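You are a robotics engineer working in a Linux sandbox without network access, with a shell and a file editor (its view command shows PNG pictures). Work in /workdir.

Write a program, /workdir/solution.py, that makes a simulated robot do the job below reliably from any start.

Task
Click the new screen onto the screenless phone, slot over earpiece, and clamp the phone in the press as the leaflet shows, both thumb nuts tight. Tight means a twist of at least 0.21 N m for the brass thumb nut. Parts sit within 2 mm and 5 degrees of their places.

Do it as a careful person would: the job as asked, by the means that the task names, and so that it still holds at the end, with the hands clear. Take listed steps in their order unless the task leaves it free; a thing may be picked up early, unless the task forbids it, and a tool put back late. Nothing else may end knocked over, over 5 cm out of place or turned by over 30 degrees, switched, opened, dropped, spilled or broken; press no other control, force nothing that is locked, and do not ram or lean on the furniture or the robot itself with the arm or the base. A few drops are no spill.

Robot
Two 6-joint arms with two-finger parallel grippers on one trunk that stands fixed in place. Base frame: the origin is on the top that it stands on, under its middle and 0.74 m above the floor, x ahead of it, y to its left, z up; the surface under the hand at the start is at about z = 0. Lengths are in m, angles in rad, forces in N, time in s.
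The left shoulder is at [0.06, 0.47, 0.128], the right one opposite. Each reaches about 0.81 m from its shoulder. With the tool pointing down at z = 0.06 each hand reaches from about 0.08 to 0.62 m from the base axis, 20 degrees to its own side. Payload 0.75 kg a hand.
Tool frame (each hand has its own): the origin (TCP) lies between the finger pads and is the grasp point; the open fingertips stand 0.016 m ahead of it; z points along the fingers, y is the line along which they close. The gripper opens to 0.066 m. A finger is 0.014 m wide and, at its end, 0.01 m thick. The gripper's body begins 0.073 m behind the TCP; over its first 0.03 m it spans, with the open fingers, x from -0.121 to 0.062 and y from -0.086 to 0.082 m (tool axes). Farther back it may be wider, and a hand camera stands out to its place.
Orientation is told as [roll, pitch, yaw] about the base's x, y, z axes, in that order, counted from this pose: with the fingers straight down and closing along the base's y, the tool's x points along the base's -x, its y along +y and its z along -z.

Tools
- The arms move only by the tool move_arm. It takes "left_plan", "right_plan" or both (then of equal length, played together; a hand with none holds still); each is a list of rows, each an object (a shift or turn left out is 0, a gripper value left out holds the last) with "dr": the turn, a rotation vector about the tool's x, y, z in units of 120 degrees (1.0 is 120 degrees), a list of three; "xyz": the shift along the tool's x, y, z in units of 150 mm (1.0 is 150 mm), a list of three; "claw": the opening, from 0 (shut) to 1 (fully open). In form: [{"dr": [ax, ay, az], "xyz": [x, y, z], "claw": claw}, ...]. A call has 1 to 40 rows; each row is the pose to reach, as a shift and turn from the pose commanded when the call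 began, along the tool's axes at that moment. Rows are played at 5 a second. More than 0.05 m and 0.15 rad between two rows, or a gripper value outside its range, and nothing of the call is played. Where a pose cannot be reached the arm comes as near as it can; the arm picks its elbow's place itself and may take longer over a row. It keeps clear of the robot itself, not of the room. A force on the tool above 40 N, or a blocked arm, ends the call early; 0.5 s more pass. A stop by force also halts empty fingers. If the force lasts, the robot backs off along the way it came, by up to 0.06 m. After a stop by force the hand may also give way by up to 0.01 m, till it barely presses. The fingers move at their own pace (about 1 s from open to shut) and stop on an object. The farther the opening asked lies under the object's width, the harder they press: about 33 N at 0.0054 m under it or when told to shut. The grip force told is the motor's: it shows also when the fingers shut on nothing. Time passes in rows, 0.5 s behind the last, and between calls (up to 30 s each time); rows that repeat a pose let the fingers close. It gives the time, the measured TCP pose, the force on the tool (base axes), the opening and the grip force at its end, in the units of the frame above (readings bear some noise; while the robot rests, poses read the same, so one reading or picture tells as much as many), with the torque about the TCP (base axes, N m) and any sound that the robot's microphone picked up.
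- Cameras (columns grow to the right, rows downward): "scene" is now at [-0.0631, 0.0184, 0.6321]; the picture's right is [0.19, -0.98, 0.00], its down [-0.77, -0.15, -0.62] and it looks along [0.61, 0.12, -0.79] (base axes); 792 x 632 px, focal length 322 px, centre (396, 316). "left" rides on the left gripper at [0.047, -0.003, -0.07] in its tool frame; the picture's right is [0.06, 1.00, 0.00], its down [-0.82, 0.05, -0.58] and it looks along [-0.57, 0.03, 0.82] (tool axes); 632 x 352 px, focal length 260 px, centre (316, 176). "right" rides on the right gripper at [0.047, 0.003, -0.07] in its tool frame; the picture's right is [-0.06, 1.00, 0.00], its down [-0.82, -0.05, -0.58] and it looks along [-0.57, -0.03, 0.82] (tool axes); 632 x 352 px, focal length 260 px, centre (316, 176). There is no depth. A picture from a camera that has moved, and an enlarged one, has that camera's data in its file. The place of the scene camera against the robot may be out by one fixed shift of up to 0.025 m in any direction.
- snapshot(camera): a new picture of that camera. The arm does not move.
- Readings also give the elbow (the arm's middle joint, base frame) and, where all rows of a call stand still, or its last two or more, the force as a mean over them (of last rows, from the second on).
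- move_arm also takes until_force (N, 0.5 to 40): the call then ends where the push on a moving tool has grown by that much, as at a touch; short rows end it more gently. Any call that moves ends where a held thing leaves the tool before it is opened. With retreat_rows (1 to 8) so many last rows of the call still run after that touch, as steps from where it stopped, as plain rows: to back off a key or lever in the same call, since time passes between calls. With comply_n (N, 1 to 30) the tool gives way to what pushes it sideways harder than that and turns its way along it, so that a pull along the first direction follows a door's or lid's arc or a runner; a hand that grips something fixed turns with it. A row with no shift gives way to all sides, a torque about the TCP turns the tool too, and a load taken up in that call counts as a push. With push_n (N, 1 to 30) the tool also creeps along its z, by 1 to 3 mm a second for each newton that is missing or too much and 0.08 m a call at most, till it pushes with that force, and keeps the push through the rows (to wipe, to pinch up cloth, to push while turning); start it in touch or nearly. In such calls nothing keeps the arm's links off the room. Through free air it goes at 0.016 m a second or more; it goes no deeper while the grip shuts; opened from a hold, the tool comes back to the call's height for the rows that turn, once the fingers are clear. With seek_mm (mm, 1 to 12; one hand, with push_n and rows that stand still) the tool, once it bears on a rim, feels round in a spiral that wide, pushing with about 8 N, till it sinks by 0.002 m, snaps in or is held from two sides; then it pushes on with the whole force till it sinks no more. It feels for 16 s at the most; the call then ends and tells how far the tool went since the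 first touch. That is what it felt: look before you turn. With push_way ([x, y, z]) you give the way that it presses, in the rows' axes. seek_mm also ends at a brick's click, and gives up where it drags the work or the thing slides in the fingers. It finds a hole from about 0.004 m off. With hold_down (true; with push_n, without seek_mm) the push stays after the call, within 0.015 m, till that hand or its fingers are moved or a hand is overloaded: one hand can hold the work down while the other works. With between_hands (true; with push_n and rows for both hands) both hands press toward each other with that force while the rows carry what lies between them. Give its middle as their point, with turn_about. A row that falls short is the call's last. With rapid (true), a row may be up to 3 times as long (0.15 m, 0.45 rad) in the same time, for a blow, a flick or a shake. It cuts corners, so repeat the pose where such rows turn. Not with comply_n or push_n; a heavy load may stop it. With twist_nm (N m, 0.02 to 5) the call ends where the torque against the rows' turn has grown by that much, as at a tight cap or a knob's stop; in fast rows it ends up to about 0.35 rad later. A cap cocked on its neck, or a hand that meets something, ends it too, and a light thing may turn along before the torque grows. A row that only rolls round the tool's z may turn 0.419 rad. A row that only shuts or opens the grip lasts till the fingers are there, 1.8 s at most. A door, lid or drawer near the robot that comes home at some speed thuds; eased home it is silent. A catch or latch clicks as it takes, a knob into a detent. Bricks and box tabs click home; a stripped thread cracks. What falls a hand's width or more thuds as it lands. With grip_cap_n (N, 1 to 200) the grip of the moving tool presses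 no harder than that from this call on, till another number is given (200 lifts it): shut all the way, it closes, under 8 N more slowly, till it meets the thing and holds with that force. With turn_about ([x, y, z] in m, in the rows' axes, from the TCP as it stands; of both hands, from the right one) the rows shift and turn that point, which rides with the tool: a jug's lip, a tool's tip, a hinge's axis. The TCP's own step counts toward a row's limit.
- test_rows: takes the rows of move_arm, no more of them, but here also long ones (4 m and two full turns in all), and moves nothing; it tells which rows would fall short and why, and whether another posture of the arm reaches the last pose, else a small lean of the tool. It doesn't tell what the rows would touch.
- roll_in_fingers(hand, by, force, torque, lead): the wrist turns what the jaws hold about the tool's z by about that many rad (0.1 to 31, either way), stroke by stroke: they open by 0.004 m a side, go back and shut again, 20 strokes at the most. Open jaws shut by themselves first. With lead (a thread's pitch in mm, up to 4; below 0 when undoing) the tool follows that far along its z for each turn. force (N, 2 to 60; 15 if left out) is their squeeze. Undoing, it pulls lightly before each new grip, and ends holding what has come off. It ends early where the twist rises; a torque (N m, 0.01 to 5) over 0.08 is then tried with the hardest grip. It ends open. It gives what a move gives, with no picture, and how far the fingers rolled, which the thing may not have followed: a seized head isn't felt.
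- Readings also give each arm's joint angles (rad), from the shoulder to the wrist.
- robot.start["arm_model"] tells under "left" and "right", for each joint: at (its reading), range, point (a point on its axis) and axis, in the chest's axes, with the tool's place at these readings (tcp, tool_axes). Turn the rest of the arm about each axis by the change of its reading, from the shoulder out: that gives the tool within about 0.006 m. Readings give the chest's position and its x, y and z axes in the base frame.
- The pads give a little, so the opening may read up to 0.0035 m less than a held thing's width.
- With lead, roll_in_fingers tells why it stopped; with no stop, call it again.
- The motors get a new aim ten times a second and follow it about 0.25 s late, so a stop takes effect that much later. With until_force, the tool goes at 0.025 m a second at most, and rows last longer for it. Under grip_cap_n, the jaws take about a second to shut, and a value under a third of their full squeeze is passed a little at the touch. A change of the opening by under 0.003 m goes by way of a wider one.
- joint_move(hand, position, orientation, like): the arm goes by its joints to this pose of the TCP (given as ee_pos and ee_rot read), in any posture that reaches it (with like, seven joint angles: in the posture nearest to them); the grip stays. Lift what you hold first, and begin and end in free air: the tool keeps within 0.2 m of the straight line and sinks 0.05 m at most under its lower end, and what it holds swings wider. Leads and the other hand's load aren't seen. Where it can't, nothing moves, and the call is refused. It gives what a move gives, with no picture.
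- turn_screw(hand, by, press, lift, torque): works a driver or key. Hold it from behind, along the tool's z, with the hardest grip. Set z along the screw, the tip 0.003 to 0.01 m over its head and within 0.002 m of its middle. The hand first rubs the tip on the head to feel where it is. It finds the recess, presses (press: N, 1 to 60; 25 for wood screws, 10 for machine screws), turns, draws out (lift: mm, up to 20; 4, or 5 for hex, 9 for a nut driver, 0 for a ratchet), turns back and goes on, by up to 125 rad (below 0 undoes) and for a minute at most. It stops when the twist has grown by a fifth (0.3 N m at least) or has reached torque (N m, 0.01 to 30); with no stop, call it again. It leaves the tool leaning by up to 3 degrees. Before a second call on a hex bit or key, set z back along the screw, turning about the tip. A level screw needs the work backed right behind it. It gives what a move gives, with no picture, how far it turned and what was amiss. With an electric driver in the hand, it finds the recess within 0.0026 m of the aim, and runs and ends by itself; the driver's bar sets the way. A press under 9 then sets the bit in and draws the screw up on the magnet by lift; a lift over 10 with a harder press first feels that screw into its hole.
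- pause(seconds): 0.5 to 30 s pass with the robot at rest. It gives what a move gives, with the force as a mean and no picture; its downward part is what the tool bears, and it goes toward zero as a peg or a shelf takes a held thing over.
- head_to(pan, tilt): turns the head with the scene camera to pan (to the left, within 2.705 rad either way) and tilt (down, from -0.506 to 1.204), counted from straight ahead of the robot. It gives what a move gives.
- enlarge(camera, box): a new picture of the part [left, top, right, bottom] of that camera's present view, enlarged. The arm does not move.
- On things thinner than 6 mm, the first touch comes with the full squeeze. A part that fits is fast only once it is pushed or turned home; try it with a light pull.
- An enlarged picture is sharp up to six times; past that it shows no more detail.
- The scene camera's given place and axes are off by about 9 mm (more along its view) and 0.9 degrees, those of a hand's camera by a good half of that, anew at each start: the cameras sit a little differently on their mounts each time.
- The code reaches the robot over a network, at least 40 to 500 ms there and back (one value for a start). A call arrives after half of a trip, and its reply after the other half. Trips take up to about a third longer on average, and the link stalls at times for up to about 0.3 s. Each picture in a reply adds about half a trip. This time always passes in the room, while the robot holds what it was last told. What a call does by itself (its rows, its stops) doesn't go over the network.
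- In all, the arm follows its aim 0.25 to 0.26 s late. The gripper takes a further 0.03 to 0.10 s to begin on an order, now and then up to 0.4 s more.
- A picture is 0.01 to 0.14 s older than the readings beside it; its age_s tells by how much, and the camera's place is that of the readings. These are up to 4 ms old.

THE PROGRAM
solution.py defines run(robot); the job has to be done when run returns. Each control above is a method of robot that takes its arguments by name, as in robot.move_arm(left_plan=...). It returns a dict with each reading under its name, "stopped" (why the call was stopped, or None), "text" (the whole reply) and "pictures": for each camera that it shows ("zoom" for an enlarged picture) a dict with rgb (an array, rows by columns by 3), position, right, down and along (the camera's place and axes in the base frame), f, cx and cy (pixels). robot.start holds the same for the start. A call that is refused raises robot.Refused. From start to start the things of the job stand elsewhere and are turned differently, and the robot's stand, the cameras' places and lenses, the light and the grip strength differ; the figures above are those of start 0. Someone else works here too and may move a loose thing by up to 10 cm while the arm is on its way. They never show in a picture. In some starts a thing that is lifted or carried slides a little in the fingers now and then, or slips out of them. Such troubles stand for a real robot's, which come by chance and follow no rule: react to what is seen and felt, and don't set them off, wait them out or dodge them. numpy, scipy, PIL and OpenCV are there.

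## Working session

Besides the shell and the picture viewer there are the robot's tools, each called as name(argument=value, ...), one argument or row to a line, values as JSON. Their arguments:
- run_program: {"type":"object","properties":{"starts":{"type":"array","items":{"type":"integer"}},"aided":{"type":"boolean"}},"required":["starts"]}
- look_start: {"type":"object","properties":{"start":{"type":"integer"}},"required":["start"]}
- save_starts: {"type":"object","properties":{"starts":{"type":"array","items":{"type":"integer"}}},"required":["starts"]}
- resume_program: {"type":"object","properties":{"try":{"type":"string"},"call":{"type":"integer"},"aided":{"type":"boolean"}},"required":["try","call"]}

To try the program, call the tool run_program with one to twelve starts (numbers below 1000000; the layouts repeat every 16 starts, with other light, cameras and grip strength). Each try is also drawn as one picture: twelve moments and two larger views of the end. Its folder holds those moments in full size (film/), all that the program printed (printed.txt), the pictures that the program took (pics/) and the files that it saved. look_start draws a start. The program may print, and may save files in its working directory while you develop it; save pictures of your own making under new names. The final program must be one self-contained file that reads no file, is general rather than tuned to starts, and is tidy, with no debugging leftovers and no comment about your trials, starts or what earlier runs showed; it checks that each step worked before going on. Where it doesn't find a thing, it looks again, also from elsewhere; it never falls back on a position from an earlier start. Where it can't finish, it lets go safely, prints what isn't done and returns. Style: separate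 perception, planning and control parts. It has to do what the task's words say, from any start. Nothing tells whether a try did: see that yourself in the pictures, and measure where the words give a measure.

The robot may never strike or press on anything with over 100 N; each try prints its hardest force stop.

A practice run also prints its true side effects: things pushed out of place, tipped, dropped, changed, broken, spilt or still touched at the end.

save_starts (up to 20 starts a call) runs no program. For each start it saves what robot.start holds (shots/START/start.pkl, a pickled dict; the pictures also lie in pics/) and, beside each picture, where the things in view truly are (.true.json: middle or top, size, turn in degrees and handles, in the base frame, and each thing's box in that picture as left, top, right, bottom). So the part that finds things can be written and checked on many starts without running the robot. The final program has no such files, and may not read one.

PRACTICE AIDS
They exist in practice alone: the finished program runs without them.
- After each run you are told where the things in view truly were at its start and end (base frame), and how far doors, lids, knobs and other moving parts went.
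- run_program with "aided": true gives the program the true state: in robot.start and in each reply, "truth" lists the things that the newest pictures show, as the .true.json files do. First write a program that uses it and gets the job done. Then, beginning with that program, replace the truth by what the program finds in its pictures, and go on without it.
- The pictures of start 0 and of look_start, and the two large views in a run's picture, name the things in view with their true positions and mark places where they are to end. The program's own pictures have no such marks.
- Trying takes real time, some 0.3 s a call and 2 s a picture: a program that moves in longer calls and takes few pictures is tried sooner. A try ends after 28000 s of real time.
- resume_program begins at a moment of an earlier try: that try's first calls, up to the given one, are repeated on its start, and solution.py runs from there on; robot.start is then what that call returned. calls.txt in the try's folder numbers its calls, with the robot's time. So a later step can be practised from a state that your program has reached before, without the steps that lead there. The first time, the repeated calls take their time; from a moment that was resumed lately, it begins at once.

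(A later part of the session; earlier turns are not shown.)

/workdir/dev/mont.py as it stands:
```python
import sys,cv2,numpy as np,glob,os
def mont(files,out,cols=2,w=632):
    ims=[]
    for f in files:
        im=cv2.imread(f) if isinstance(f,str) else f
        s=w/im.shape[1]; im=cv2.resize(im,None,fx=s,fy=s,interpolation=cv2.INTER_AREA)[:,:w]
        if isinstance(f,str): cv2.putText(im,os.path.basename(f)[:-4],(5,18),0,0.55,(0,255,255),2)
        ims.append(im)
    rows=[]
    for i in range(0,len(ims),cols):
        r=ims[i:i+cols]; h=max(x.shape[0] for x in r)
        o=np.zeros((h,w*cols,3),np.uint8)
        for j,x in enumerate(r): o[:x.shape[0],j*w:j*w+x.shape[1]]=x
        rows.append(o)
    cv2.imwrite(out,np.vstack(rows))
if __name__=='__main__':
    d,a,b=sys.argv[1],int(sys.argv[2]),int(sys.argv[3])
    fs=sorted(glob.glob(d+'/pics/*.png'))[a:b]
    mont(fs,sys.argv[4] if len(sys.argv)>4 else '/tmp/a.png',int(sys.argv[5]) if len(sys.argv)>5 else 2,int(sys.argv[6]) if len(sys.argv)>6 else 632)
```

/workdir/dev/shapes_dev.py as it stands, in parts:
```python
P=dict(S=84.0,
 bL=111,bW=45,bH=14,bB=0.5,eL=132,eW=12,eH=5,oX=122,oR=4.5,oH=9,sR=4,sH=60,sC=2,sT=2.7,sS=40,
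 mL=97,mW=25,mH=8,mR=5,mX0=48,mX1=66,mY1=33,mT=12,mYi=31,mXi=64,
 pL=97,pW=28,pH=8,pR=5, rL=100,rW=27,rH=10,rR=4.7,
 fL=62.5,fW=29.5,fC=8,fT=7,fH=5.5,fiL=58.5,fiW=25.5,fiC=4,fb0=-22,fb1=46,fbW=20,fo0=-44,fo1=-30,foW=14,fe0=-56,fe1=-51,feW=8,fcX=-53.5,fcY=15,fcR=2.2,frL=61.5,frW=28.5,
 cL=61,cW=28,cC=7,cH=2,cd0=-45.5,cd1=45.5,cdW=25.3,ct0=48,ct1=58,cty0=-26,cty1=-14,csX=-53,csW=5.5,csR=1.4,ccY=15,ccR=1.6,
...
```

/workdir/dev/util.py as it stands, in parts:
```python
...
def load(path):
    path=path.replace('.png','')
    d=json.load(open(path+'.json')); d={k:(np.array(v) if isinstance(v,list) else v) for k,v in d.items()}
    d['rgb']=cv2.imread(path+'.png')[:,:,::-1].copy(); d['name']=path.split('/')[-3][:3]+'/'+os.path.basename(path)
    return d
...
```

```bash
cd /workdir; cat src/c_vision.py; cat dev/shapes_dev.py dev/fingers_dev.py dev/kin.py dev/util.py; python3 -c "
import pickle;P=pickle.load(open('dev/P.pkl','rb'));print({k:round(float(v),2) for k,v in P.items()})"; nproc; free -g
```

```text
# =============================================================================
# Perception
# =============================================================================

def ramp(x, low, high):
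    return np.clip((x - low) / (high - low), 0, 1)


class View:
    """One picture and the camera body that took it."""

    def __init__(self, picture, camera):
        self.camera = camera
        self.rgb = np.ascontiguousarray(picture['rgb'][:, :, :3], np.float32)
        self.f = float(picture['f'])
        self.centre = np.array([picture['cx'], picture['cy']], float) - 0.5
        self.size = np.array(self.rgb.shape[1::-1])
        self._maps = {}

    def project(self, points):
        local = apply(inv(self.camera.world), points)
        depth = np.maximum(local[..., 2], 1e-3)
        return self.centre + self.f * local[..., :2] / depth[..., None], local

    def inside(self, pixels, margin=3):
        return np.all((pixels >= margin) & (pixels <= self.size - 1 - margin), axis=-1)

    def smooth(self, sigma):
        if sigma not in self._maps:
            self._maps[sigma] = cv2.GaussianBlur(self.rgb, (0, 0), sigma)
        return self._maps[sigma]

    def colour(self, name):
        """How much each pixel (0 to 1) belongs to a colour class."""
        if name not in self._maps:
            r, g, b = np.moveaxis(self.smooth(0.7), 2, 0) + 6
            value = np.maximum(np.maximum(r, g), b)
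            light = max(np.percentile(value, 85), 120)
            warmth = (r - b) / value
            if name == 'green':
                out = ramp((g - r) / g, 0.15, 0.3) * ramp((g - b) / g, 0.03, 0.12)
            elif name == 'red':
                out = ramp((r - g) / r, 0.47, 0.57)
            elif name == 'brass':
                out = ramp((g - b) / g, 0.32, 0.44) * ramp((r - g) / r, 0.55, 0.47) * ramp((r - g) / r, -0.15, -0.05)
            elif name == 'dark':
                out = ramp(value / light, 0.46, 0.24) * ramp(np.abs(warmth), 0.5, 0.35)
            elif name == 'dim':
                out = ramp(value / light, 0.75, 0.5) * ramp(np.abs(warmth), 0.5, 0.35)
            elif name == 'white':
                out = ramp(np.minimum(g, b) / light, 0.55, 0.8)
            else:
                usual = np.percentile(warmth[value > 0.6 * light], 75)
                out = ramp(usual - warmth, 0.06, 0.12) * ramp(value / light, 0.35, 0.45) * ramp((g - r) / g, 0.25, 0.15)
            self._maps[name] = out.astype(np.float32)
        return self._maps[name]

    def ridges(self):
        """Edge strength (0 to 1) for eight directions of the edge's normal."""
        if 'ridges' not in self._maps:
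            image = self.smooth(1.0)
            scale = 8 * (image.mean(axis=2, keepdims=True) + 40)
            gx, gy = cv2.Sobel(image, -1, 1, 0) / scale, cv2.Sobel(image, -1, 0, 1) / scale
            xx, xy, yy = (gx * gx).sum(2), (gx * gy).sum(2), (gy * gy).sum(2)
            maps = []
            for a in np.arange(8) * np.pi / 8:
                across = np.maximum(xx * np.cos(a) ** 2 + 2 * xy * np.cos(a) * np.sin(a) + yy * np.sin(a) ** 2, 0)
                strength = np.maximum(np.sqrt(across) - 1.5 * np.sqrt(np.maximum(xx + yy - across, 0)) - 0.008, 0)
                maps.append((strength / (strength + 0.03)).astype(np.float32))
            self._maps['ridges'] = maps
        return self._maps['ridges']


def hidden(points, eye, bodies):
    """Which of the points the bodies' solids hide from the eye."""
    out = np.zeros(len(points), bool)
    for body in bodies:
        T = inv(body.world)
        start, end = apply(T, points), apply(T, eye)
        for planes in body.shape.solids:
            a = start @ planes[:, :3].T + planes[:, 3] + 0.12 * MM
            b = planes[:, :3] @ end + planes[:, 3] + 0.12 * MM
            if np.all(b < 0):
                continue
            cross = a / np.where(np.abs(a - b) < 1e-12, 1e-12, a - b)
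            enter = np.where(a > 0, np.where(b > 0, 2.0, cross), 0.0).max(axis=1)
            leave = np.where((a <= 0) & (b > 0), cross, 1.0).min(axis=1)
            out |= enter < leave
    return out


class Sight:
    """The edges of one body that one view should show."""

    def __init__(self, view, body, blockers):
        self.view, self.body = view, body
        eye = view.camera.world[:3, 3]
        edges = body.shape.edges_from(apply(inv(body.world), eye))
        points = apply(body.world, edges[:, :3])
        pixels, local = view.project(points)
        keep = np.flatnonzero(view.inside(pixels) & (local[:, 2] > 0.01))
        self.index = keep[~hidden(points[keep], eye, set(blockers) | {body})]
        self.edges = edges[self.index]
        self.found = np.zeros((len(self.index), 2))
        self.trust = np.zeros(len(self.index))
        self.update()

    def update(self):
        T = self.body.world
        self.points = apply(T, self.edges[:, :3])
        self.pixels, local = self.view.project(self.points)
        ahead = self.view.project(self.points + 1e-4 * self.edges[:, 3:6] @ T[:3, :3].T)[0] - self.pixels
        self.tangent = ahead / np.maximum(np.linalg.norm(ahead, axis=1, keepdims=True), 1e-9)
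        self.normal = np.c_[-self.tangent[:, 1], self.tangent[:, 0]]
        self.per_mm = self.view.f * MM / np.maximum(local[:, 2], 0.01)

    def measure(self, reach):
        """Look across each edge, up to reach (mm), for the nearest clear step in colour."""
        if not len(self.edges):
            return
        window = np.maximum(reach * self.per_mm, 1.5)
        step = max(0.5, window.max() / 24)
        offsets = step * np.arange(-int(window.max() / step) - 3, int(window.max() / step) + 4)
        image = self.view.smooth(0.6 if step < 1 else 1.2)
        across = self.pixels[:, None] + offsets[None, :, None] * self.normal[:, None]
        strips = []
        for along in (-1.5, 0.0, 1.5):
            at = (across + along * self.tangent[:, None]).astype(np.float32)
            strips.append(cv2.remap(image, at[..., 0], at[..., 1], cv2.INTER_CUBIC, borderMode=cv2.BORDER_REPLICATE))
        profile = sum(strips) / 3
        slope = np.gradient(profile, step, axis=1)
        contrast = self.edges[:, 6:9]
        strength = np.where(contrast.any(axis=1)[:, None], np.einsum('nlc,nc->nl', slope, contrast),
                            np.linalg.norm(slope, axis=2))
        askew = np.linalg.norm(strips[2] - strips[0], axis=2) / 3
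        clear = np.maximum(strength - askew - 1.5, 0) / (profile.mean(axis=2) + 40)
        clear = clear / (clear + 0.04)
        peak = np.zeros(strength.shape, bool)
        peak[:, 1:-1] = (strength[:, 1:-1] >= strength[:, :-2]) & (strength[:, 1:-1] > strength[:, 2:])
        peak &= (np.abs(offsets) <= window[:, None]) & self.view.inside(across, 1)
        worth = peak * clear * np.exp(-(offsets / window[:, None]) ** 2)
        rows, best = np.arange(len(worth)), np.clip(worth.argmax(axis=1), 1, len(offsets) - 2)
        before, middle, after = (strength[rows, best + k] for k in (-1, 0, 1))
        fine = np.clip(0.5 * (before - after) / np.minimum(before - 2 * middle + after, -1e-6), -0.5, 0.5)
        self.found = self.pixels + (offsets[best] + fine * step)[:, None] * self.normal
        self.trust = np.where(worth[rows, best] > 0.05, clear[rows, best], 0.0)

    def misses(self):
        return np.einsum('ni,ni->n', self.found - self.pixels, self.normal)

    def agreement(self):
        """The share of the expected edges that the picture shows in their place."""
        if len(self.edges) < 8:
            return 0.0
        good = (self.trust > 0) & (np.abs(self.misses()) < np.maximum(0.9, 0.35 * self.per_mm))
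        return float(np.average(good, weights=self.edges[:, 9]))


def image_motion(view, body, points, free):
    """How the points' pixels move with each free body's six pose numbers."""
    camera = view.camera.world
    local = apply(inv(camera), points)
    depth = np.maximum(local[:, 2], 0.01)
    lens = np.zeros((len(points), 2, 3))
    lens[:, 0, 0] = lens[:, 1, 1] = view.f / depth
    lens[:, :, 2] = -view.f * local[:, :2] / depth[:, None] ** 2
    lens = lens @ camera[:3, :3].T
    J = np.zeros((len(points), 2, 6 * len(free)))
    for k, mover in enumerate(free):
        sign = int(body.rides_on(mover)) - int(view.camera.rides_on(mover))
        if sign:
            T = mover.world
            J[:, :, 6 * k:6 * k + 3] = sign * lens @ T[:3, :3]
            J[:, :, 6 * k + 3:6 * k + 6] = sign * np.cross((points - T[:3, 3])[:, None], lens) @ T[:3, :3]
    return J


class Fit:
    """Moves free bodies until their shapes lie on the pictures.

    pairs lists (view, body); free maps a body to the spread of its pose about
    where it is now; blockers are the bodies that may hide edges.
    """

    def __init__(self, pairs, free, blockers):
        self.pairs, self.free, self.blockers = pairs, list(free), blockers
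        self.start = [body.local.copy() for body in self.free]
        self.sigma = np.concatenate([free[body] for body in self.free])
        self.sights = []

    def offset(self):
        return np.concatenate([between(T, body.local) for T, body in zip(self.start, self.free)])

    def step(self, change):
        for k, body in enumerate(self.free):
            body.local = moved(body.local, change[6 * k:6 * k + 6])

    def undo(self):
        for T, body in zip(self.start, self.free):
            body.local = T.copy()

    def look(self):
        self.sights = [Sight(view, body, self.blockers) for view, body in self.pairs]
        return self.sights

    def search(self, blurs=(5.0, 2.5, 1.2), trials=3000):
        """A random search over blurred edge and colour maps (blurs in mm), for poses that are far off."""
        rng = np.random.default_rng(0)
        width = None
        for blur in blurs:
            terms = [term for sight in self.look() for term in self._search_terms(sight, blur)]
            if not terms:
                break
            stiffness = sum(np.einsum('nia,nib->ab', J, J) / scale ** 2 for _, _, J, _, _, scale in terms)
            stiffness /= sum(len(term[1]) for term in terms)
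            for reach, count in ((width, 2 * trials), (blur, trials)):
                precision = np.diag(self.sigma ** -2.0) + (stiffness / reach ** 2 if reach else 0)
                root = np.linalg.cholesky(np.linalg.inv(precision))
                if reach == width:
                    best = np.zeros(len(self.sigma))
                changes = best + np.vstack([0 * best, rng.standard_normal((count, len(best))) @ root.T])
                score = -0.006 * (((changes + self.offset()) / self.sigma) ** 2).sum(axis=1)
                score += self._search_score(terms, changes.astype(np.float32))
                best = changes[score.argmax()]
            self.step(best)
            width = blur * 1.1
        return self

    def _search_terms(self, sight, blur):
        view, body = sight.view, sight.body
        if len(sight.edges) < 6:
            return
        scale = float(np.median(sight.per_mm))
        shrink = max(1, int(blur * scale / 2))
        sigma = max(0.6 * blur * scale / shrink, 0.6)

        def soften(image, grow):
            if grow:
                image = cv2.dilate(image, np.ones((2 * int(0.4 * blur * scale) + 1,) * 2, np.uint8))
            small = cv2.resize(image, None, fx=1 / shrink, fy=1 / shrink, interpolation=cv2.INTER_AREA)
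            return cv2.GaussianBlur(small, (0, 0), sigma)

        def term(maps, layer, points, weights):
            pixels = (view.project(points)[0] + 0.5) / shrink
            return maps, pixels, image_motion(view, body, points, self.free) / shrink, layer, weights, scale / shrink

        some = slice(None, None, max(1, len(sight.edges) // 120))
        layer = np.round(np.arctan2(sight.normal[some, 1], sight.normal[some, 0]) * 8 / np.pi).astype(int) % 8
        weights = sight.edges[some, 9]
        yield term(np.array([soften(m, True) for m in view.ridges()]), layer, sight.points[some], weights / weights.sum())
        for name, weight, x0, x1, y0, y1 in body.shape.patches:
            grid = np.array([(x * MM, y * MM, body.shape.top) for x in np.linspace(x0, x1, 7) for y in np.linspace(y0, y1, 3)])
            points = apply(body.world, grid)
            others = [b for b in self.blockers if b is not body]
            points = points[view.inside(view.project(points)[0]) & ~hidden(points, view.camera.world[:3, 3], others)]
            if len(points):
                yield term(soften(view.colour(name), False)[None], 0, points, np.full(len(points), 0.6 * weight / len(grid)))

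    @staticmethod
    def _search_score(terms, changes):
        score = 0
        for maps, pixels, J, layer, weights, _ in terms:
            at = (pixels.reshape(-1) + changes @ J.reshape(-1, J.shape[2]).T.astype(np.float32)).astype(int)
            u, v = np.clip(at[:, 0::2], 0, maps.shape[2] - 1), np.clip(at[:, 1::2], 0, maps.shape[1] - 1)
            score = score + maps[layer, v, u] @ weights
        return score

    def refine(self, reaches=(3.0, 2.0, 1.2, 0.8, 0.5, 0.5)):
        """Robust least squares on the edges, in ever narrower windows (mm)."""
        for k, reach in enumerate(reaches):
            if k in (0, len(reaches) - 2):
                self.look()
            for sight in self.sights:
                sight.measure(reach)
            for _ in range(3):
                H, g = np.diag(self.sigma ** -2.0), -self.offset() / self.sigma ** 2
                for sight in self.sights:
                    J = np.einsum('ni,nia->na', sight.normal, image_motion(sight.view, sight.body, sight.points, self.free))
                    miss, weight = sight.misses(), self.weights(sight, reach)
                    H, g = H + J.T @ (J * weight[:, None]), g + J.T @ (weight * miss)
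                self.step(np.linalg.solve(H, g))
                for sight in self.sights:
                    sight.update()
        return self

    @staticmethod
    def weights(sight, reach):
        soft = np.maximum(0.35 * reach * sight.per_mm, 0.45)
        noise = 0.5 ** 2 + (0.2 * sight.per_mm) ** 2
        return sight.trust * sight.edges[:, 9] / noise / (1 + (sight.misses() / soft) ** 2)

    def agreement(self, body=None, view=None):
        """The worst agreement among the sights of this body or view that show enough."""
        shares = [s.agreement() for s in self.sights
                  if body in (None, s.body) and view in (None, s.view) and len(s.edges) >= 8]
        return min(shares, default=0.0)


def candidates(view, shape, height, area, count=3):
    """The best places (score, pose) for a shape that lies flat in an area (x0, x1, y0, y1), by its colours."""
    cell = 3 * MM if shape.length > 0.05 else 1.5 * MM
    margin = int((shape.length / 2 + 15 * MM) / cell)
    corners = np.array([(x, y) for x in area[:2] for y in area[2:]])
    lens = np.array([[view.f, 0, view.centre[0]], [0, view.f, view.centre[1]], [0, 0, 1]]) @ inv(view.camera.world)[:3]
    found = []
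    for yaw in np.arange(0, shape.symmetry, 5 * DEG):
        plane = flat(0, 0, height + shape.top, yaw)
        low, high = (corners @ plane[:2, :2]).min(axis=0), (corners @ plane[:2, :2]).max(axis=0)
        n, m = ((high - low) / cell).astype(int) + 1
        grid = np.array([[0, cell, low[0] - margin * cell], [cell, 0, low[1] - margin * cell], [0, 0, 0], [0, 0, 1]])
        sums = {name: cv2.integral(cv2.warpPerspective(view.colour(name), lens @ plane @ grid, (m + 2 * margin, n + 2 * margin),
                                                       flags=cv2.INTER_LINEAR | cv2.WARP_INVERSE_MAP))
                for name in {patch[0] for patch in shape.patches}}
        i, j = np.mgrid[:n, :m].reshape(2, -1)
        score = np.ones(len(i))
        for name, weight, *box in shape.patches:
            i0, i1, j0, j1 = np.round(np.array(box) * MM / cell).astype(int) + margin + (0, 1, 0, 1)
            S = sums[name]
            if len(i) == n * m:
                total = (S[i1:i1 + n, j1:j1 + m] - S[i0:i0 + n, j1:j1 + m] - S[i1:i1 + n, j0:j0 + m] + S[i0:i0 + n, j0:j0 + m]).ravel()
                keep = total > 0.3 * (i1 - i0) * (j1 - j0)
                i, j, score, total = i[keep], j[keep], score[keep], total[keep]
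            else:
                total = S[i + i1, j + j1] - S[i + i0, j + j1] - S[i + i1, j + j0] + S[i + i0, j + j0]
            mean = np.clip(total / ((i1 - i0) * (j1 - j0)), 0, 1)
            score *= (0.04 + 0.96 * (mean if weight > 0 else 1 - mean)) ** abs(weight)
        ground = (low + cell * np.c_[i, j]) @ plane[:2, :2].T
        score[((ground < area[0::2]) | (ground > area[1::2])).any(axis=1)] = 0
        for _ in range(count if len(i) else 0):
            k = score.argmax()
            found.append((float(score[k]), flat(*ground[k], height, yaw)))
            score[np.hypot(i - i[k], j - j[k]) < 0.7 * shape.width / cell] = 0
    best = []
    for score, T in sorted(found, key=lambda item: -item[0]):
        if len(best) < count and score > 0.1 and all(norm(T[:3, 3] - other[:3, 3]) > 0.7 * shape.width for _, other in best):
            best.append((score, T))
    return best


P=dict(S=84.0,
 bL=111,bW=45,bH=14,bB=0.5,eL=132,eW=12,eH=5,oX=122,oR=4.5,oH=9,sR=4,sH=60,sC=2,sT=2.7,sS=40,
 mL=97,mW=25,mH=8,mR=5,mX0=48,mX1=66,mY1=33,mT=12,mYi=31,mXi=64,
 pL=97,pW=28,pH=8,pR=5, rL=100,rW=27,rH=10,rR=4.7,
 fL=62.5,fW=29.5,fC=8,fT=7,fH=5.5,fiL=58.5,fiW=25.5,fiC=4,fb0=-22,fb1=46,fbW=20,fo0=-44,fo1=-30,foW=14,fe0=-56,fe1=-51,feW=8,fcX=-53.5,fcY=15,fcR=2.2,frL=61.5,frW=28.5,
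 cL=61,cW=28,cC=7,cH=2,cd0=-45.5,cd1=45.5,cdW=25.3,ct0=48,ct1=58,cty0=-26,cty1=-14,csX=-53,csW=5.5,csR=1.4,ccY=15,ccR=1.6,
 nR=15,nH=16,nr=4.3)
def around(name,L,W,w=-0.5):
    return [(name,w/4,-L,L,W+5,W+9),(name,w/4,-L,L,-W-9,-W-5),(name,w/4,L+5,L+9,-W,W),(name,w/4,-L-9,-L-5,-W,W)]
def build(P):
    g=type('P',(),P); S={}
    s=Shape(g.bH,2*g.bW,2*g.bL); s.symmetry=np.pi
    s.frame(-g.bL,g.bL,-g.bW,g.bW,g.bH-g.bB,(30,14)); s.frame(-g.bL,g.bL,-g.bW,g.bW,0.5,(14,6),weight=0.3)
    s.block(-g.bL,g.bL,-g.bW,g.bW,0,g.bH-g.bB)
    for k in (-1,1):
        s.line((k*g.eL,-g.eW,g.eH),(k*g.eL,g.eW,g.eH),5)
        for j in (-1,1): s.line((k*g.bL,j*g.eW,g.eH),(k*g.eL,j*g.eW,g.eH),4)
        s.ring(k*g.oX,0,g.oH,g.oR,10,weight=0.5)
        s.rod(k*g.S,0,g.bH+1,g.sH-g.sC,g.sR,14); s.ring(k*g.S,0,g.bH,g.sR,12); s.ring(k*g.S,0,g.sH,g.sT,12); s.ring(k*g.S,0,g.sS,g.sR,12,weight=0.5)
        s.drum(k*g.S,0,g.bH,g.sH-g.sC,g.sR)
    s.patches=[('grey',1,-108,108,-42,42)]+around('grey',111,45,-0.9)
    S['press']=s
    s=Shape(g.mH,2*g.mW,2*g.mL); s.symmetry=np.pi
    s.block(-g.mL,g.mL,-g.mW,g.mW,0,g.mH)
    for k in (-1,1):
        s.ring(k*g.S,0,g.mH,g.mR,16)
        for z,w in ((g.mH,1),(0,0.4)):
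            s.line((k*g.mL,-g.mW,z),(k*g.mL,g.mW,z),10,weight=w)
            s.line((-g.mX0,k*g.mW,z),(g.mX0,k*g.mW,z),18,weight=w)
            for j in (-1,1): s.line((k*g.mX1,j*g.mW,z),(k*g.mL,j*g.mW,z),6,weight=w)
        s.line((k*g.mX1,-30,g.mT),(k*g.mX1,30,g.mT),8,weight=0.5); s.line((k*g.mXi,-30,g.mT),(k*g.mXi,30,g.mT),8,weight=0.5)
        s.block(k*g.mX0,k*g.mX1,-g.mY1,g.mY1,0,g.mH); s.block(k*g.mXi,k*g.mX1,-g.mY1,g.mY1,0,g.mT)
        for j in (-1,1):
            s.line((k*g.mX0,j*g.mY1,g.mT),(k*g.mX1,j*g.mY1,g.mT),4); s.line((k*g.mX0,j*g.mY1,0),(k*g.mX1,j*g.mY1,0),4,weight=0.4)
            s.line((k*g.mX0,j*g.mYi,g.mT),(k*g.mXi,j*g.mYi,g.mT),3,weight=0.4)
            s.line((k*g.mX0,j*g.mW,g.mH),(k*g.mX0,j*30,g.mH),2)
            s.block(k*g.mX0,k*g.mX1,j*g.mYi,j*g.mY1,0,g.mT)
    s.patches=[('green',1,-94,94,-22,22)]+around('green',97,29)
    S['mould']=s
    for n,c,L,W,H,R in (('pad','dark',g.pL,g.pW,g.pH,g.pR),('plate','red',g.rL,g.rW,g.rH,g.rR)):
        s=Shape(H,2*W,2*L); s.symmetry=np.pi
        s.frame(-L,L,-W,W,H,(32,12)); s.frame(-L,L,-W,W,0,(24,8),weight=0.4); s.block(-L,L,-W,W,0,H)
        for k in (-1,1): s.ring(k*g.S,0,H,R,16)
        s.patches=[(c,1,3-L,L-3,3-W,W-3)]+around(c,L,W+3,-0.8)
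        S[n]=s
    s=Shape(g.fH,2*g.fW,2*g.fL); s.symmetry=2*np.pi
    s.frame(-g.fL,g.fL,-g.fW,g.fW,g.fT,(18,8),LESS_RED,0.5,g.fC)
    s.frame(-g.fiL,g.fiL,-g.fiW,g.fiW,g.fH,(18,8),DARKER,0.7,g.fiC)
    s.frame(g.fb0,g.fb1,-g.fbW,g.fbW,g.fH,(16,10),LIGHTER); s.frame(g.fo0,g.fo1,-g.foW,g.foW,g.fH,(4,8),BLUER)
    s.frame(g.fe0,g.fe1,-g.feW,g.feW,g.fH,(1,4),LIGHTER); s.ring(g.fcX,g.fcY,g.fH,g.fcR,8,LIGHTER)
    s.block(-g.fL,g.fL,-g.fW,g.fW,0,g.fH,g.fC)
    s.patches=[('brass',0.6,-42,-32,-12,12),('dim',0.4,-19,43,-17,17),('brass',-0.5,-24,50,-22,22),('brass',-0.3,-58,-50,-20,20),('dark',-0.2,-28,-25,-20,20),('dark',-0.2,49,55,-20,20)]
    S['phone']=s
    s=Shape(g.cH,2*g.cW,2*g.cL); s.symmetry=2*np.pi
    s.frame(-g.cL,g.cL,-g.cW,g.cW,g.cH,(18,10),DARKER,0.7,g.cC); s.frame(g.cd0,g.cd1,-g.cdW,g.cdW,g.cH,(20,12),LIGHTER)
    s.frame(g.ct0,g.ct1,g.cty0,g.cty1,g.cH,(3,3),(1,0,0)); s.frame(g.csX-g.csR,g.csX+g.csR,-g.csW,g.csW,g.cH,(0,3),LIGHTER); s.ring(g.csX,g.ccY,g.cH,g.ccR,6,LIGHTER)
    s.block(-g.cL,g.cL,-g.cW,g.cW,0,g.cH,g.cC)
    s.patches=[('dim',0.35,-42,42,-22,22),('white',0.2,-58,-49,-24,-10),('white',0.2,49,58,-8,24),('green',0.25,50,56,-24,-16),('green',-0.3,-58,44,-24,24),('white',-0.2,-42,42,-22,22)]
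    S['screen']=s
    s=Shape(g.nH,2*g.nR,2*g.nR); s.symmetry=0.01
    s.ring(0,0,g.nH,g.nR,40); s.ring(0,0,g.nH,g.nr,16); s.ring(0,0,0,g.nR,32,weight=0.6); s.rod(0,0,1,g.nH-1,g.nR,4,0.5); s.drum(0,0,0,g.nH,g.nR)
    s.patches=[('brass',1,-10,10,-10,10)]+around('brass',15,15,-0.7)
    S['nut']=s
    return S
def finger_shape(k):
    s=Shape()
    s.line((8,-k*0.13,15.85),(-0.84,-k*0.2,15.72),10)
    s.line((-0.84,-k*0.2,15.72),(-18.88,k*4.73,-35),30)
    s.line((8.82,k*2.0,15.84),(16.1,k*17.4,-20),30)
    s.line((2.4,k*1.9,-1.3),(7.16,k*4.15,-25),12)
    return s
def blade_shape(k):
    s=Shape()
    s.hull([(x,k*y,z) for x,y,z in [(-1.5,-0.8,16.5),(9.6,-0.8,16.5),(-1.5,2.8,16.5),(9.6,2.8,16.5),(-27,6,-55),(-27,28,-55),(24,6,-55),(24,30,-55),(18,20,-22),(-15,20,-22)]])
    s.hull([(x,k*y,z) for x in (10,27) for y in (3,27) for z in (-30,-55)])
    return s
DOWN = np.diag([-1.0, 1.0, -1.0, 1.0])
JOINTS = [0, 1, 3, 4, 5, 6]
def read_pose(r,h):
    return pose(r[h+'_ee_pos'],Rotation.from_euler('xyz',r[h+'_ee_rot']).as_rotvec())@DOWN
class Chain:
    def __init__(self, start, hand):
        m=start['arm_model'][hand]
        self.at=np.array(m['at'])[JOINTS]; self.limits=np.array(m['range'])[JOINTS]
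        c=np.array(start['chest position'])
        self.points=np.array(m['point'])[JOINTS]+c
        self.axes=np.array(m['axis'])[JOINTS]; self.axes/=np.linalg.norm(self.axes,axis=1,keepdims=True)
        self.home=pose(np.array(m['tcp'])+c,Rotation.from_matrix(np.array(m['tool_axes']).T).as_rotvec())
    def fk(self,q):
        T=np.eye(4); pts=[];axs=[]
        for p,a,d in zip(self.points,self.axes,q-self.at):
            pts.append(apply(T,p)); axs.append(T[:3,:3]@a)
            S=pose((0,0,0),a*d); S[:3,3]=p-S[:3,:3]@p; T=T@S
        T=T@self.home; axs=np.array(axs)
        J=np.vstack([T[:3,:3].T@np.cross(axs,T[:3,3]-np.array(pts)).T,T[:3,:3].T@axs.T])
        return T,J
    def ik(self,T,q):
        q=q.copy()
        for _ in range(30):
            A,J=self.fk(q); e=between(A,T)
            if norm(e)<1e-7: break
            d=np.linalg.solve(J.T@J+1e-6*np.eye(6),J.T@e); q+=d*min(1,0.4/np.abs(d).max())
        return q
import sys; sys.path.insert(0,'/workdir/dev')
import numpy as np, cv2, json, glob, os, pickle
from mont import mont
def load(path):
    path=path.replace('.png','')
    d=json.load(open(path+'.json')); d={k:(np.array(v) if isinstance(v,list) else v) for k,v in d.items()}
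    d['rgb']=cv2.imread(path+'.png')[:,:,::-1].copy(); d['name']=path.split('/')[-3][:3]+'/'+os.path.basename(path)
    return d
def pic(run,n):
    return load(glob.glob(f'/workdir/runs/{run:03d}_*/pics/{n:03d}_*.png')[0])
def srcs(*names):
    return ''.join(open(n).read() for n in names)
def campose(p):
    T=np.eye(4); R=np.c_[p['right'],p['down'],p['along']]; U,_,V=np.linalg.svd(R); T[:3,:3]=U@V; T[:3,3]=p['position']; return T
def draw(view,sights,scale=1,crop=None):
    im=np.clip(view.rgb[:,:,::-1],0,255).astype(np.uint8).copy()
    if scale!=1: im=cv2.resize(im,None,fx=scale,fy=scale,interpolation=cv2.INTER_CUBIC)
    for s in sights:
        if s.view is not view: continue
        good=(s.trust>0)&(np.abs(s.misses())<np.maximum(0.9,0.35*s.per_mm))
        for p,g in zip(s.pixels,good):
            q=(p+0.5)*scale-0.5
            cv2.circle(im,(int(q[0]*16),int(q[1]*16)),16,(255,255,0) if g else (255,0,255),-1,cv2.LINE_AA,4)
    return im
{'S': 84.0, 'bL': 111.64, 'bW': 45.24, 'bH': 13.77, 'bB': 0.5, 'eL': 133.5, 'eW': 11.69, 'eH': 5.49, 'oX': 124.04, 'oR': 4.49, 'oH': 8.76, 'sR': 3.88, 'sH': 60.79, 'sC': 2.0, 'sT': 2.91, 'sS': 43.57, 'mL': 96.86, 'mW': 25.87, 'mH': 7.52, 'mR': 4.87, 'mX0': 48.84, 'mX1': 65.69, 'mY1': 32.76, 'mT': 11.63, 'mYi': 30.97, 'mXi': 63.97, 'pL': 96.94, 'pW': 28.03, 'pH': 7.41, 'pR': 4.85, 'rL': 99.83, 'rW': 27.05, 'rH': 9.51, 'rR': 4.84, 'fL': 62.5, 'fW': 29.42, 'fC': 7.94, 'fT': 6.68, 'fH': 5.5, 'fiL': 58.67, 'fiW': 25.58, 'fiC': 4.66, 'fb0': -22.05, 'fb1': 46.12, 'fbW': 20.04, 'fo0': -44.08, 'fo1': -30.11, 'foW': 14.01, 'fe0': -56.14, 'fe1': -51.14, 'feW': 8.0, 'fcX': -53.63, 'fcY': 15.04, 'fcR': 2.28, 'frL': 61.5, 'frW': 28.5, 'cL': 61.0, 'cW': 28.13, 'cC': 6.97, 'cH': 2.0, 'cd0': -45.79, 'cd1': 45.73, 'cdW': 25.29, 'ct0': 47.84, 'ct1':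 57.74, 'cty0': -26.79, 'cty1': -14.95, 'csX': -53.33, 'csW': 5.5, 'csR': 1.42, 'ccY': 14.93, 'ccR': 1.57, 'nR': 15.0, 'nH': 15.1, 'nr': 4.35}
2
               total        used        free      shared  buff/cache   available
Mem:               3           0           3           0           0           3
Swap:              0           0           0
```

View /workdir/start0/pics/000_scene.png

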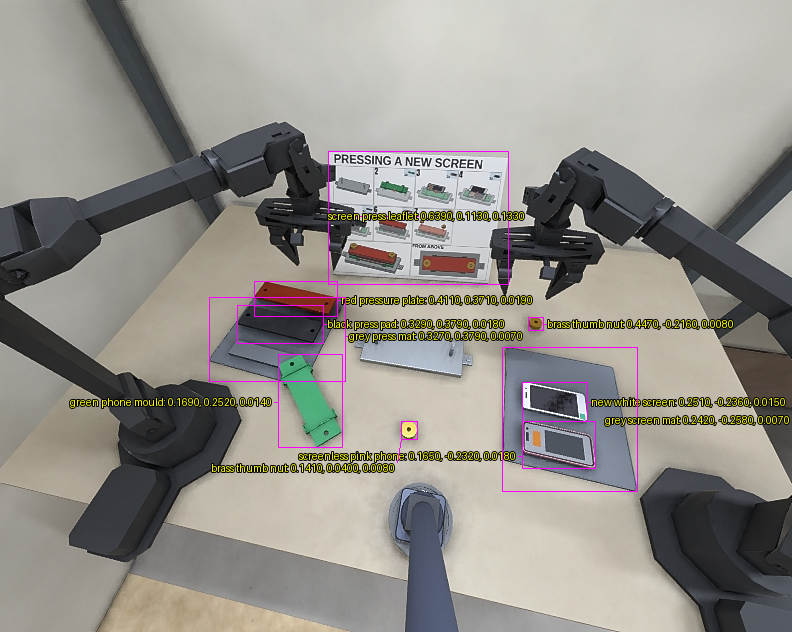

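View /workdir/start0/pics/000_left.png

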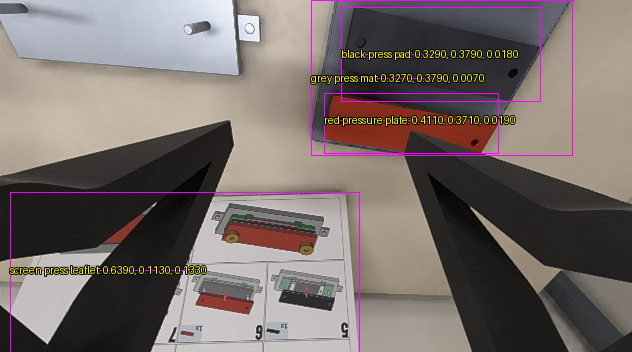

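```bash
cd /workdir; cat solution.py; cat shots/0/pics/*scene*.true.json | head -c 3000; echo; python3 -c "
import pickle
s=pickle.load(open('shots/0/start.pkl','rb'))
print(s.keys()); print(s['text']); print(s['arm_model'])
"; ls runs/007_start0 runs/007_start0/*|head -40
```

```text
exec(open('/workdir/src/a_head.py').read()+open('/workdir/dev/kin.py').read())
import pickle,time
np.set_printoptions(precision=1,suppress=True,linewidth=200)
def run(robot):
    H=('left','right'); C={h:Chain(robot.start,h) for h in H}; cmd={};q0={}
    def jm(h,T):
        return robot.joint_move(hand=h,position=list(T[:3,3]),orientation=list(Rotation.from_matrix((T@DOWN)[:3,:3]).as_euler('xyz')))
    for h,T in (('right',flat(0.3,-0.26,0.10,1.57)@DOWN),('left',flat(0.32,0.02,0.125,-1.57)@DOWN)):
        r=jm(h,T); cmd[h]=T; q0[h]=C[h].ik(T,np.array(r[h+'_joint angles'])[JOINTS])
    def goq(dqs):
        plans={}
        for h in H:
            rows=[]
            for dq in dqs:
                T=C[h].fk(q0[h]+dq)[0]; d=between(cmd[h],T); rows.append({'xyz':list(d[:3]/0.15),'dr':list(d[3:]/(120*DEG))})
            plans[h+'_plan']=rows; cmd[h]=T
        r=robot.move_arm(**plans)
        return np.array([np.r_[C[h].ik(read_pose(r,h),q0[h])-q0[h]-dqs[-1],(read_pose(r,h)-cmd[h])[:3,3]] for h in H])*1e3
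    rng=np.random.default_rng(0)
    B=np.array([0.007,0.013,-0.011,0.007,0.007,0.008])
    for name,amp,N,per,end in (('none',0,1,1,0),('slow1.3',1.3,16,2,0),('fast1.3',1.3,12,1,0),('fast2',2,14,1,0),('fast1.5long',1.5,26,1,0),('fast1.6cut',1.6,10,1,0.5)):
        E=[];t=time.time()
        for k in range(12):
            dq=rng.normal(0,0.005,6)
            E.append(goq([dq+B*amp*(1-(1-end)*i/N)*(1 if (i//per)%2 else -1) for i in range(N)]+[dq]))
        E=np.array(E)
        print(name,'%.1fs'%((time.time()-t)/12))
        for i,h in enumerate(H): print('  ',h,E[:,i].mean(0),'sd',E[:,i].std(0))
{"time_s": 0.0, "things": [{"name": "green phone mould", "centre": [0.169, 0.252, 0.014], "size": [0.194, 0.066, 0.012], "yaw": -137.0, "tilt": 5, "foot_top_z": [0.0, 0.027], "box": [278, 354, 342, 447]}, {"name": "screenless pink phone", "centre": [0.165, -0.232, 0.018], "size": [0.125, 0.059, 0.007], "yaw": -93.0, "tilt": 0, "foot_top_z": [0.014, 0.021], "box": [522, 421, 595, 468]}, {"name": "black press pad", "centre": [0.329, 0.379, 0.018], "size": [0.194, 0.056, 0.008], "yaw": -95.0, "tilt": 0, "foot_top_z": [0.014, 0.022], "box": [237, 305, 323, 343]}, {"name": "red pressure plate", "centre": [0.411, 0.371, 0.019], "size": [0.2, 0.054, 0.01], "yaw": -95.0, "tilt": 0, "foot_top_z": [0.014, 0.024], "box": [254, 281, 337, 316]}, {"name": "new white screen", "centre": [0.251, -0.236, 0.015], "size": [0.122, 0.056, 0.002], "yaw": -93.0, "tilt": 0, "foot_top_z": [0.014, 0.016], "box": [522, 382, 587, 421]}, {"name": "brass thumb nut", "centre": [0.141, 0.04, 0.008], "size": [0.03, 0.03, 0.016], "yaw": 117.0, "tilt": 0, "foot_top_z": [0.0, 0.016], "box": [401, 421, 417, 439]}, {"name": "brass thumb nut", "centre": [0.447, -0.216, 0.008], "size": [0.03, 0.03, 0.016], "yaw": 65.0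, "tilt": 0, "foot_top_z": [0.0, 0.016], "box": [528, 317, 543, 330]}, {"name": "grey press mat", "centre": [0.327, 0.379, 0.007], "size": [0.23, 0.25, 0.014], "yaw": -95.0, "tilt": 0, "foot_top_z": [0.0, 0.014], "box": [209, 297, 345, 381]}, {"name": "grey screen mat", "centre": [0.242, -0.258, 0.007], "size": [0.23, 0.25, 0.014], "yaw": -93.0, "tilt": 0, "foot_top_z": [0.0, 0.014], "box": [502, 347, 637, 491]}, {"name": "screen press leaflet", "centre": [0.639, 0.113, 0.133], "size": [0.42, 0.193, 0.265], "yaw": -84.0, "tilt": 0, "foot_top_z": [0.0, 0.265], "box": [328, 151, 508, 284]}]}
dict_keys(['stopped', 'text', 'clock', 'left_ee_pos', 'left_ee_rot', 'left_force', 'left_torque', 'left_finger_gap', 'left_gripper_force', 'left_joint angles', 'left_elbow', 'right_ee_pos', 'right_ee_rot', 'right_force', 'right_torque', 'right_finger_gap', 'right_gripper_force', 'right_joint angles', 'right_elbow', 'chest position', 'chest axes', 'head pan, tilt', 'pictures', 'arm_model'])
clock: 0.0
left_ee_pos: [0.3372, 0.2471, 0.2355]
left_ee_rot: [0.008, 0.009, -0.002]
left_force: [-0.3, -0.9, -0.5]
left_torque: [0.04, -0.01, 0.01]
left_finger_gap: 0.0661
left_gripper_force: 0.1
left_joint angles: [0.679, -0.005, 0.0, 1.552, -0.002, 1.607, 0.675]
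left_elbow: [0.1032, 0.431, 0.4273]
right_ee_pos: [0.3327, -0.1175, 0.2343]
right_ee_rot: [-0.012, 0.011, 0.003]
right_force: [0.5, 0.6, -0.2]
right_torque: [0.0, 0.02, 0.0]
right_finger_gap: 0.0656
right_gripper_force: 0.1
right_joint angles: [0.913, 0.323, 0.0, 1.114, 0.002, 1.723, 0.908]
right_elbow: [0.154, -0.3475, 0.3928]
chest position: [0.0001, 0.0, 0.128]
chest axes: [[1.0, -0.0002, 0.0], [0.0002, 1.0, 0.0], [0.0, 0.0, 1.0]]
head pan, tilt: [0.187, 0.904]
{'left': {'at': [0.67823, -0.00454, 0.0, 1.55212, -0.00105, 1.6071, 0.67562], 'range': [[-3.05433, 3.05433], [-1.81514, 1.22173], [0.0, 0.0], [0.03491, 3.10669], [-3.05433, 3.05433], [-1.8326, 2.19911], [-3.05433, 3.05433]], 'point': [[0.06, 0.47, -0.048], [0.06, 0.47, 0.0], [0.06, 0.47, 0.0], [0.1053, 0.4335, 0.3003], [0.261, 0.3081, 0.3049], [0.3388, 0.2453, 0.3073], [0.3379, 0.2463, 0.2025]], 'axis': [[0.0, 0.0, -1.0], [0.6274, 0.7787, 0.0], [0.0, 0.0, 0.0], [0.6274, 0.7787, 0.0], [-0.7785, 0.6272, -0.0232], [0.6274, 0.7787, 0.0011], [0.0094, -0.009, 0.9999]], 'slides': [False, False, False, False, False, False, False], 'tcp': [0.337, 0.2471, 0.1075], 'tool_axes': [[-1.0, 0.0017, 0.0087], [0.0018, 1.0, 0.009], [-0.0086, 0.009, -0.9999]]}, 'right': {'at': [0.91193, 0.32254, 0.0, 1.11352, 0.00122, 1.72177, 0.90687], 'range': [[-3.05433, 3.05433], [-1.81514, 1.22173], [0.0, 0.0], [0.03491, 3.10669], [-3.05433, 3.05433], [-1.8326, 2.19911], [-3.05433, 3.05433]], 'point': [[0.06, -0.47, -0.048], [0.06, -0.47, 0.0], [0.06, -0.47, 0.0], [0.1528, -0.3501, 0.2657], [0.2741, -0.1934, 0.2925], [0.3348, -0.1151, 0.306], [0.3336, -0.1163, 0.2013]], 'axis': [[0.0, 0.0, 1.0], [-0.7907, 0.6122, 0.0], [0.0, 0.0, 0.0], [-0.7907, 0.6122, 0.0], [0.6066, 0.7836, 0.1343], [-0.7908, 0.612, 0.0012], [-0.0109, -0.0122, -0.9999]], 'slides':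 [False, False, False, False, False, False, False], 'tcp': [0.3327, -0.1175, 0.1063], 'tool_axes': [[-0.9999, -0.0045, 0.0102], [-0.0046, 0.9999, -0.0121], [-0.0101, -0.0122, -0.9999]]}}
runs/007_start0/calls.txt
runs/007_start0/film.png
runs/007_start0/printed.txt
runs/007_start0/solution.py

runs/007_start0:
calls.txt
film
film.png
pics
printed.txt
solution.py

runs/007_start0/film:
00_0s.png
01_19s.png
02_35s.png
03_59s.png
04_79s.png
05_99s.png
06_113s.png
07_134s.png
08_163s.png
09_199s.png
10_223s.png
11_251s.png

runs/007_start0/pics:
000_left.json
000_left.png
000_right.json
000_right.png
000_scene.json
000_scene.png
```

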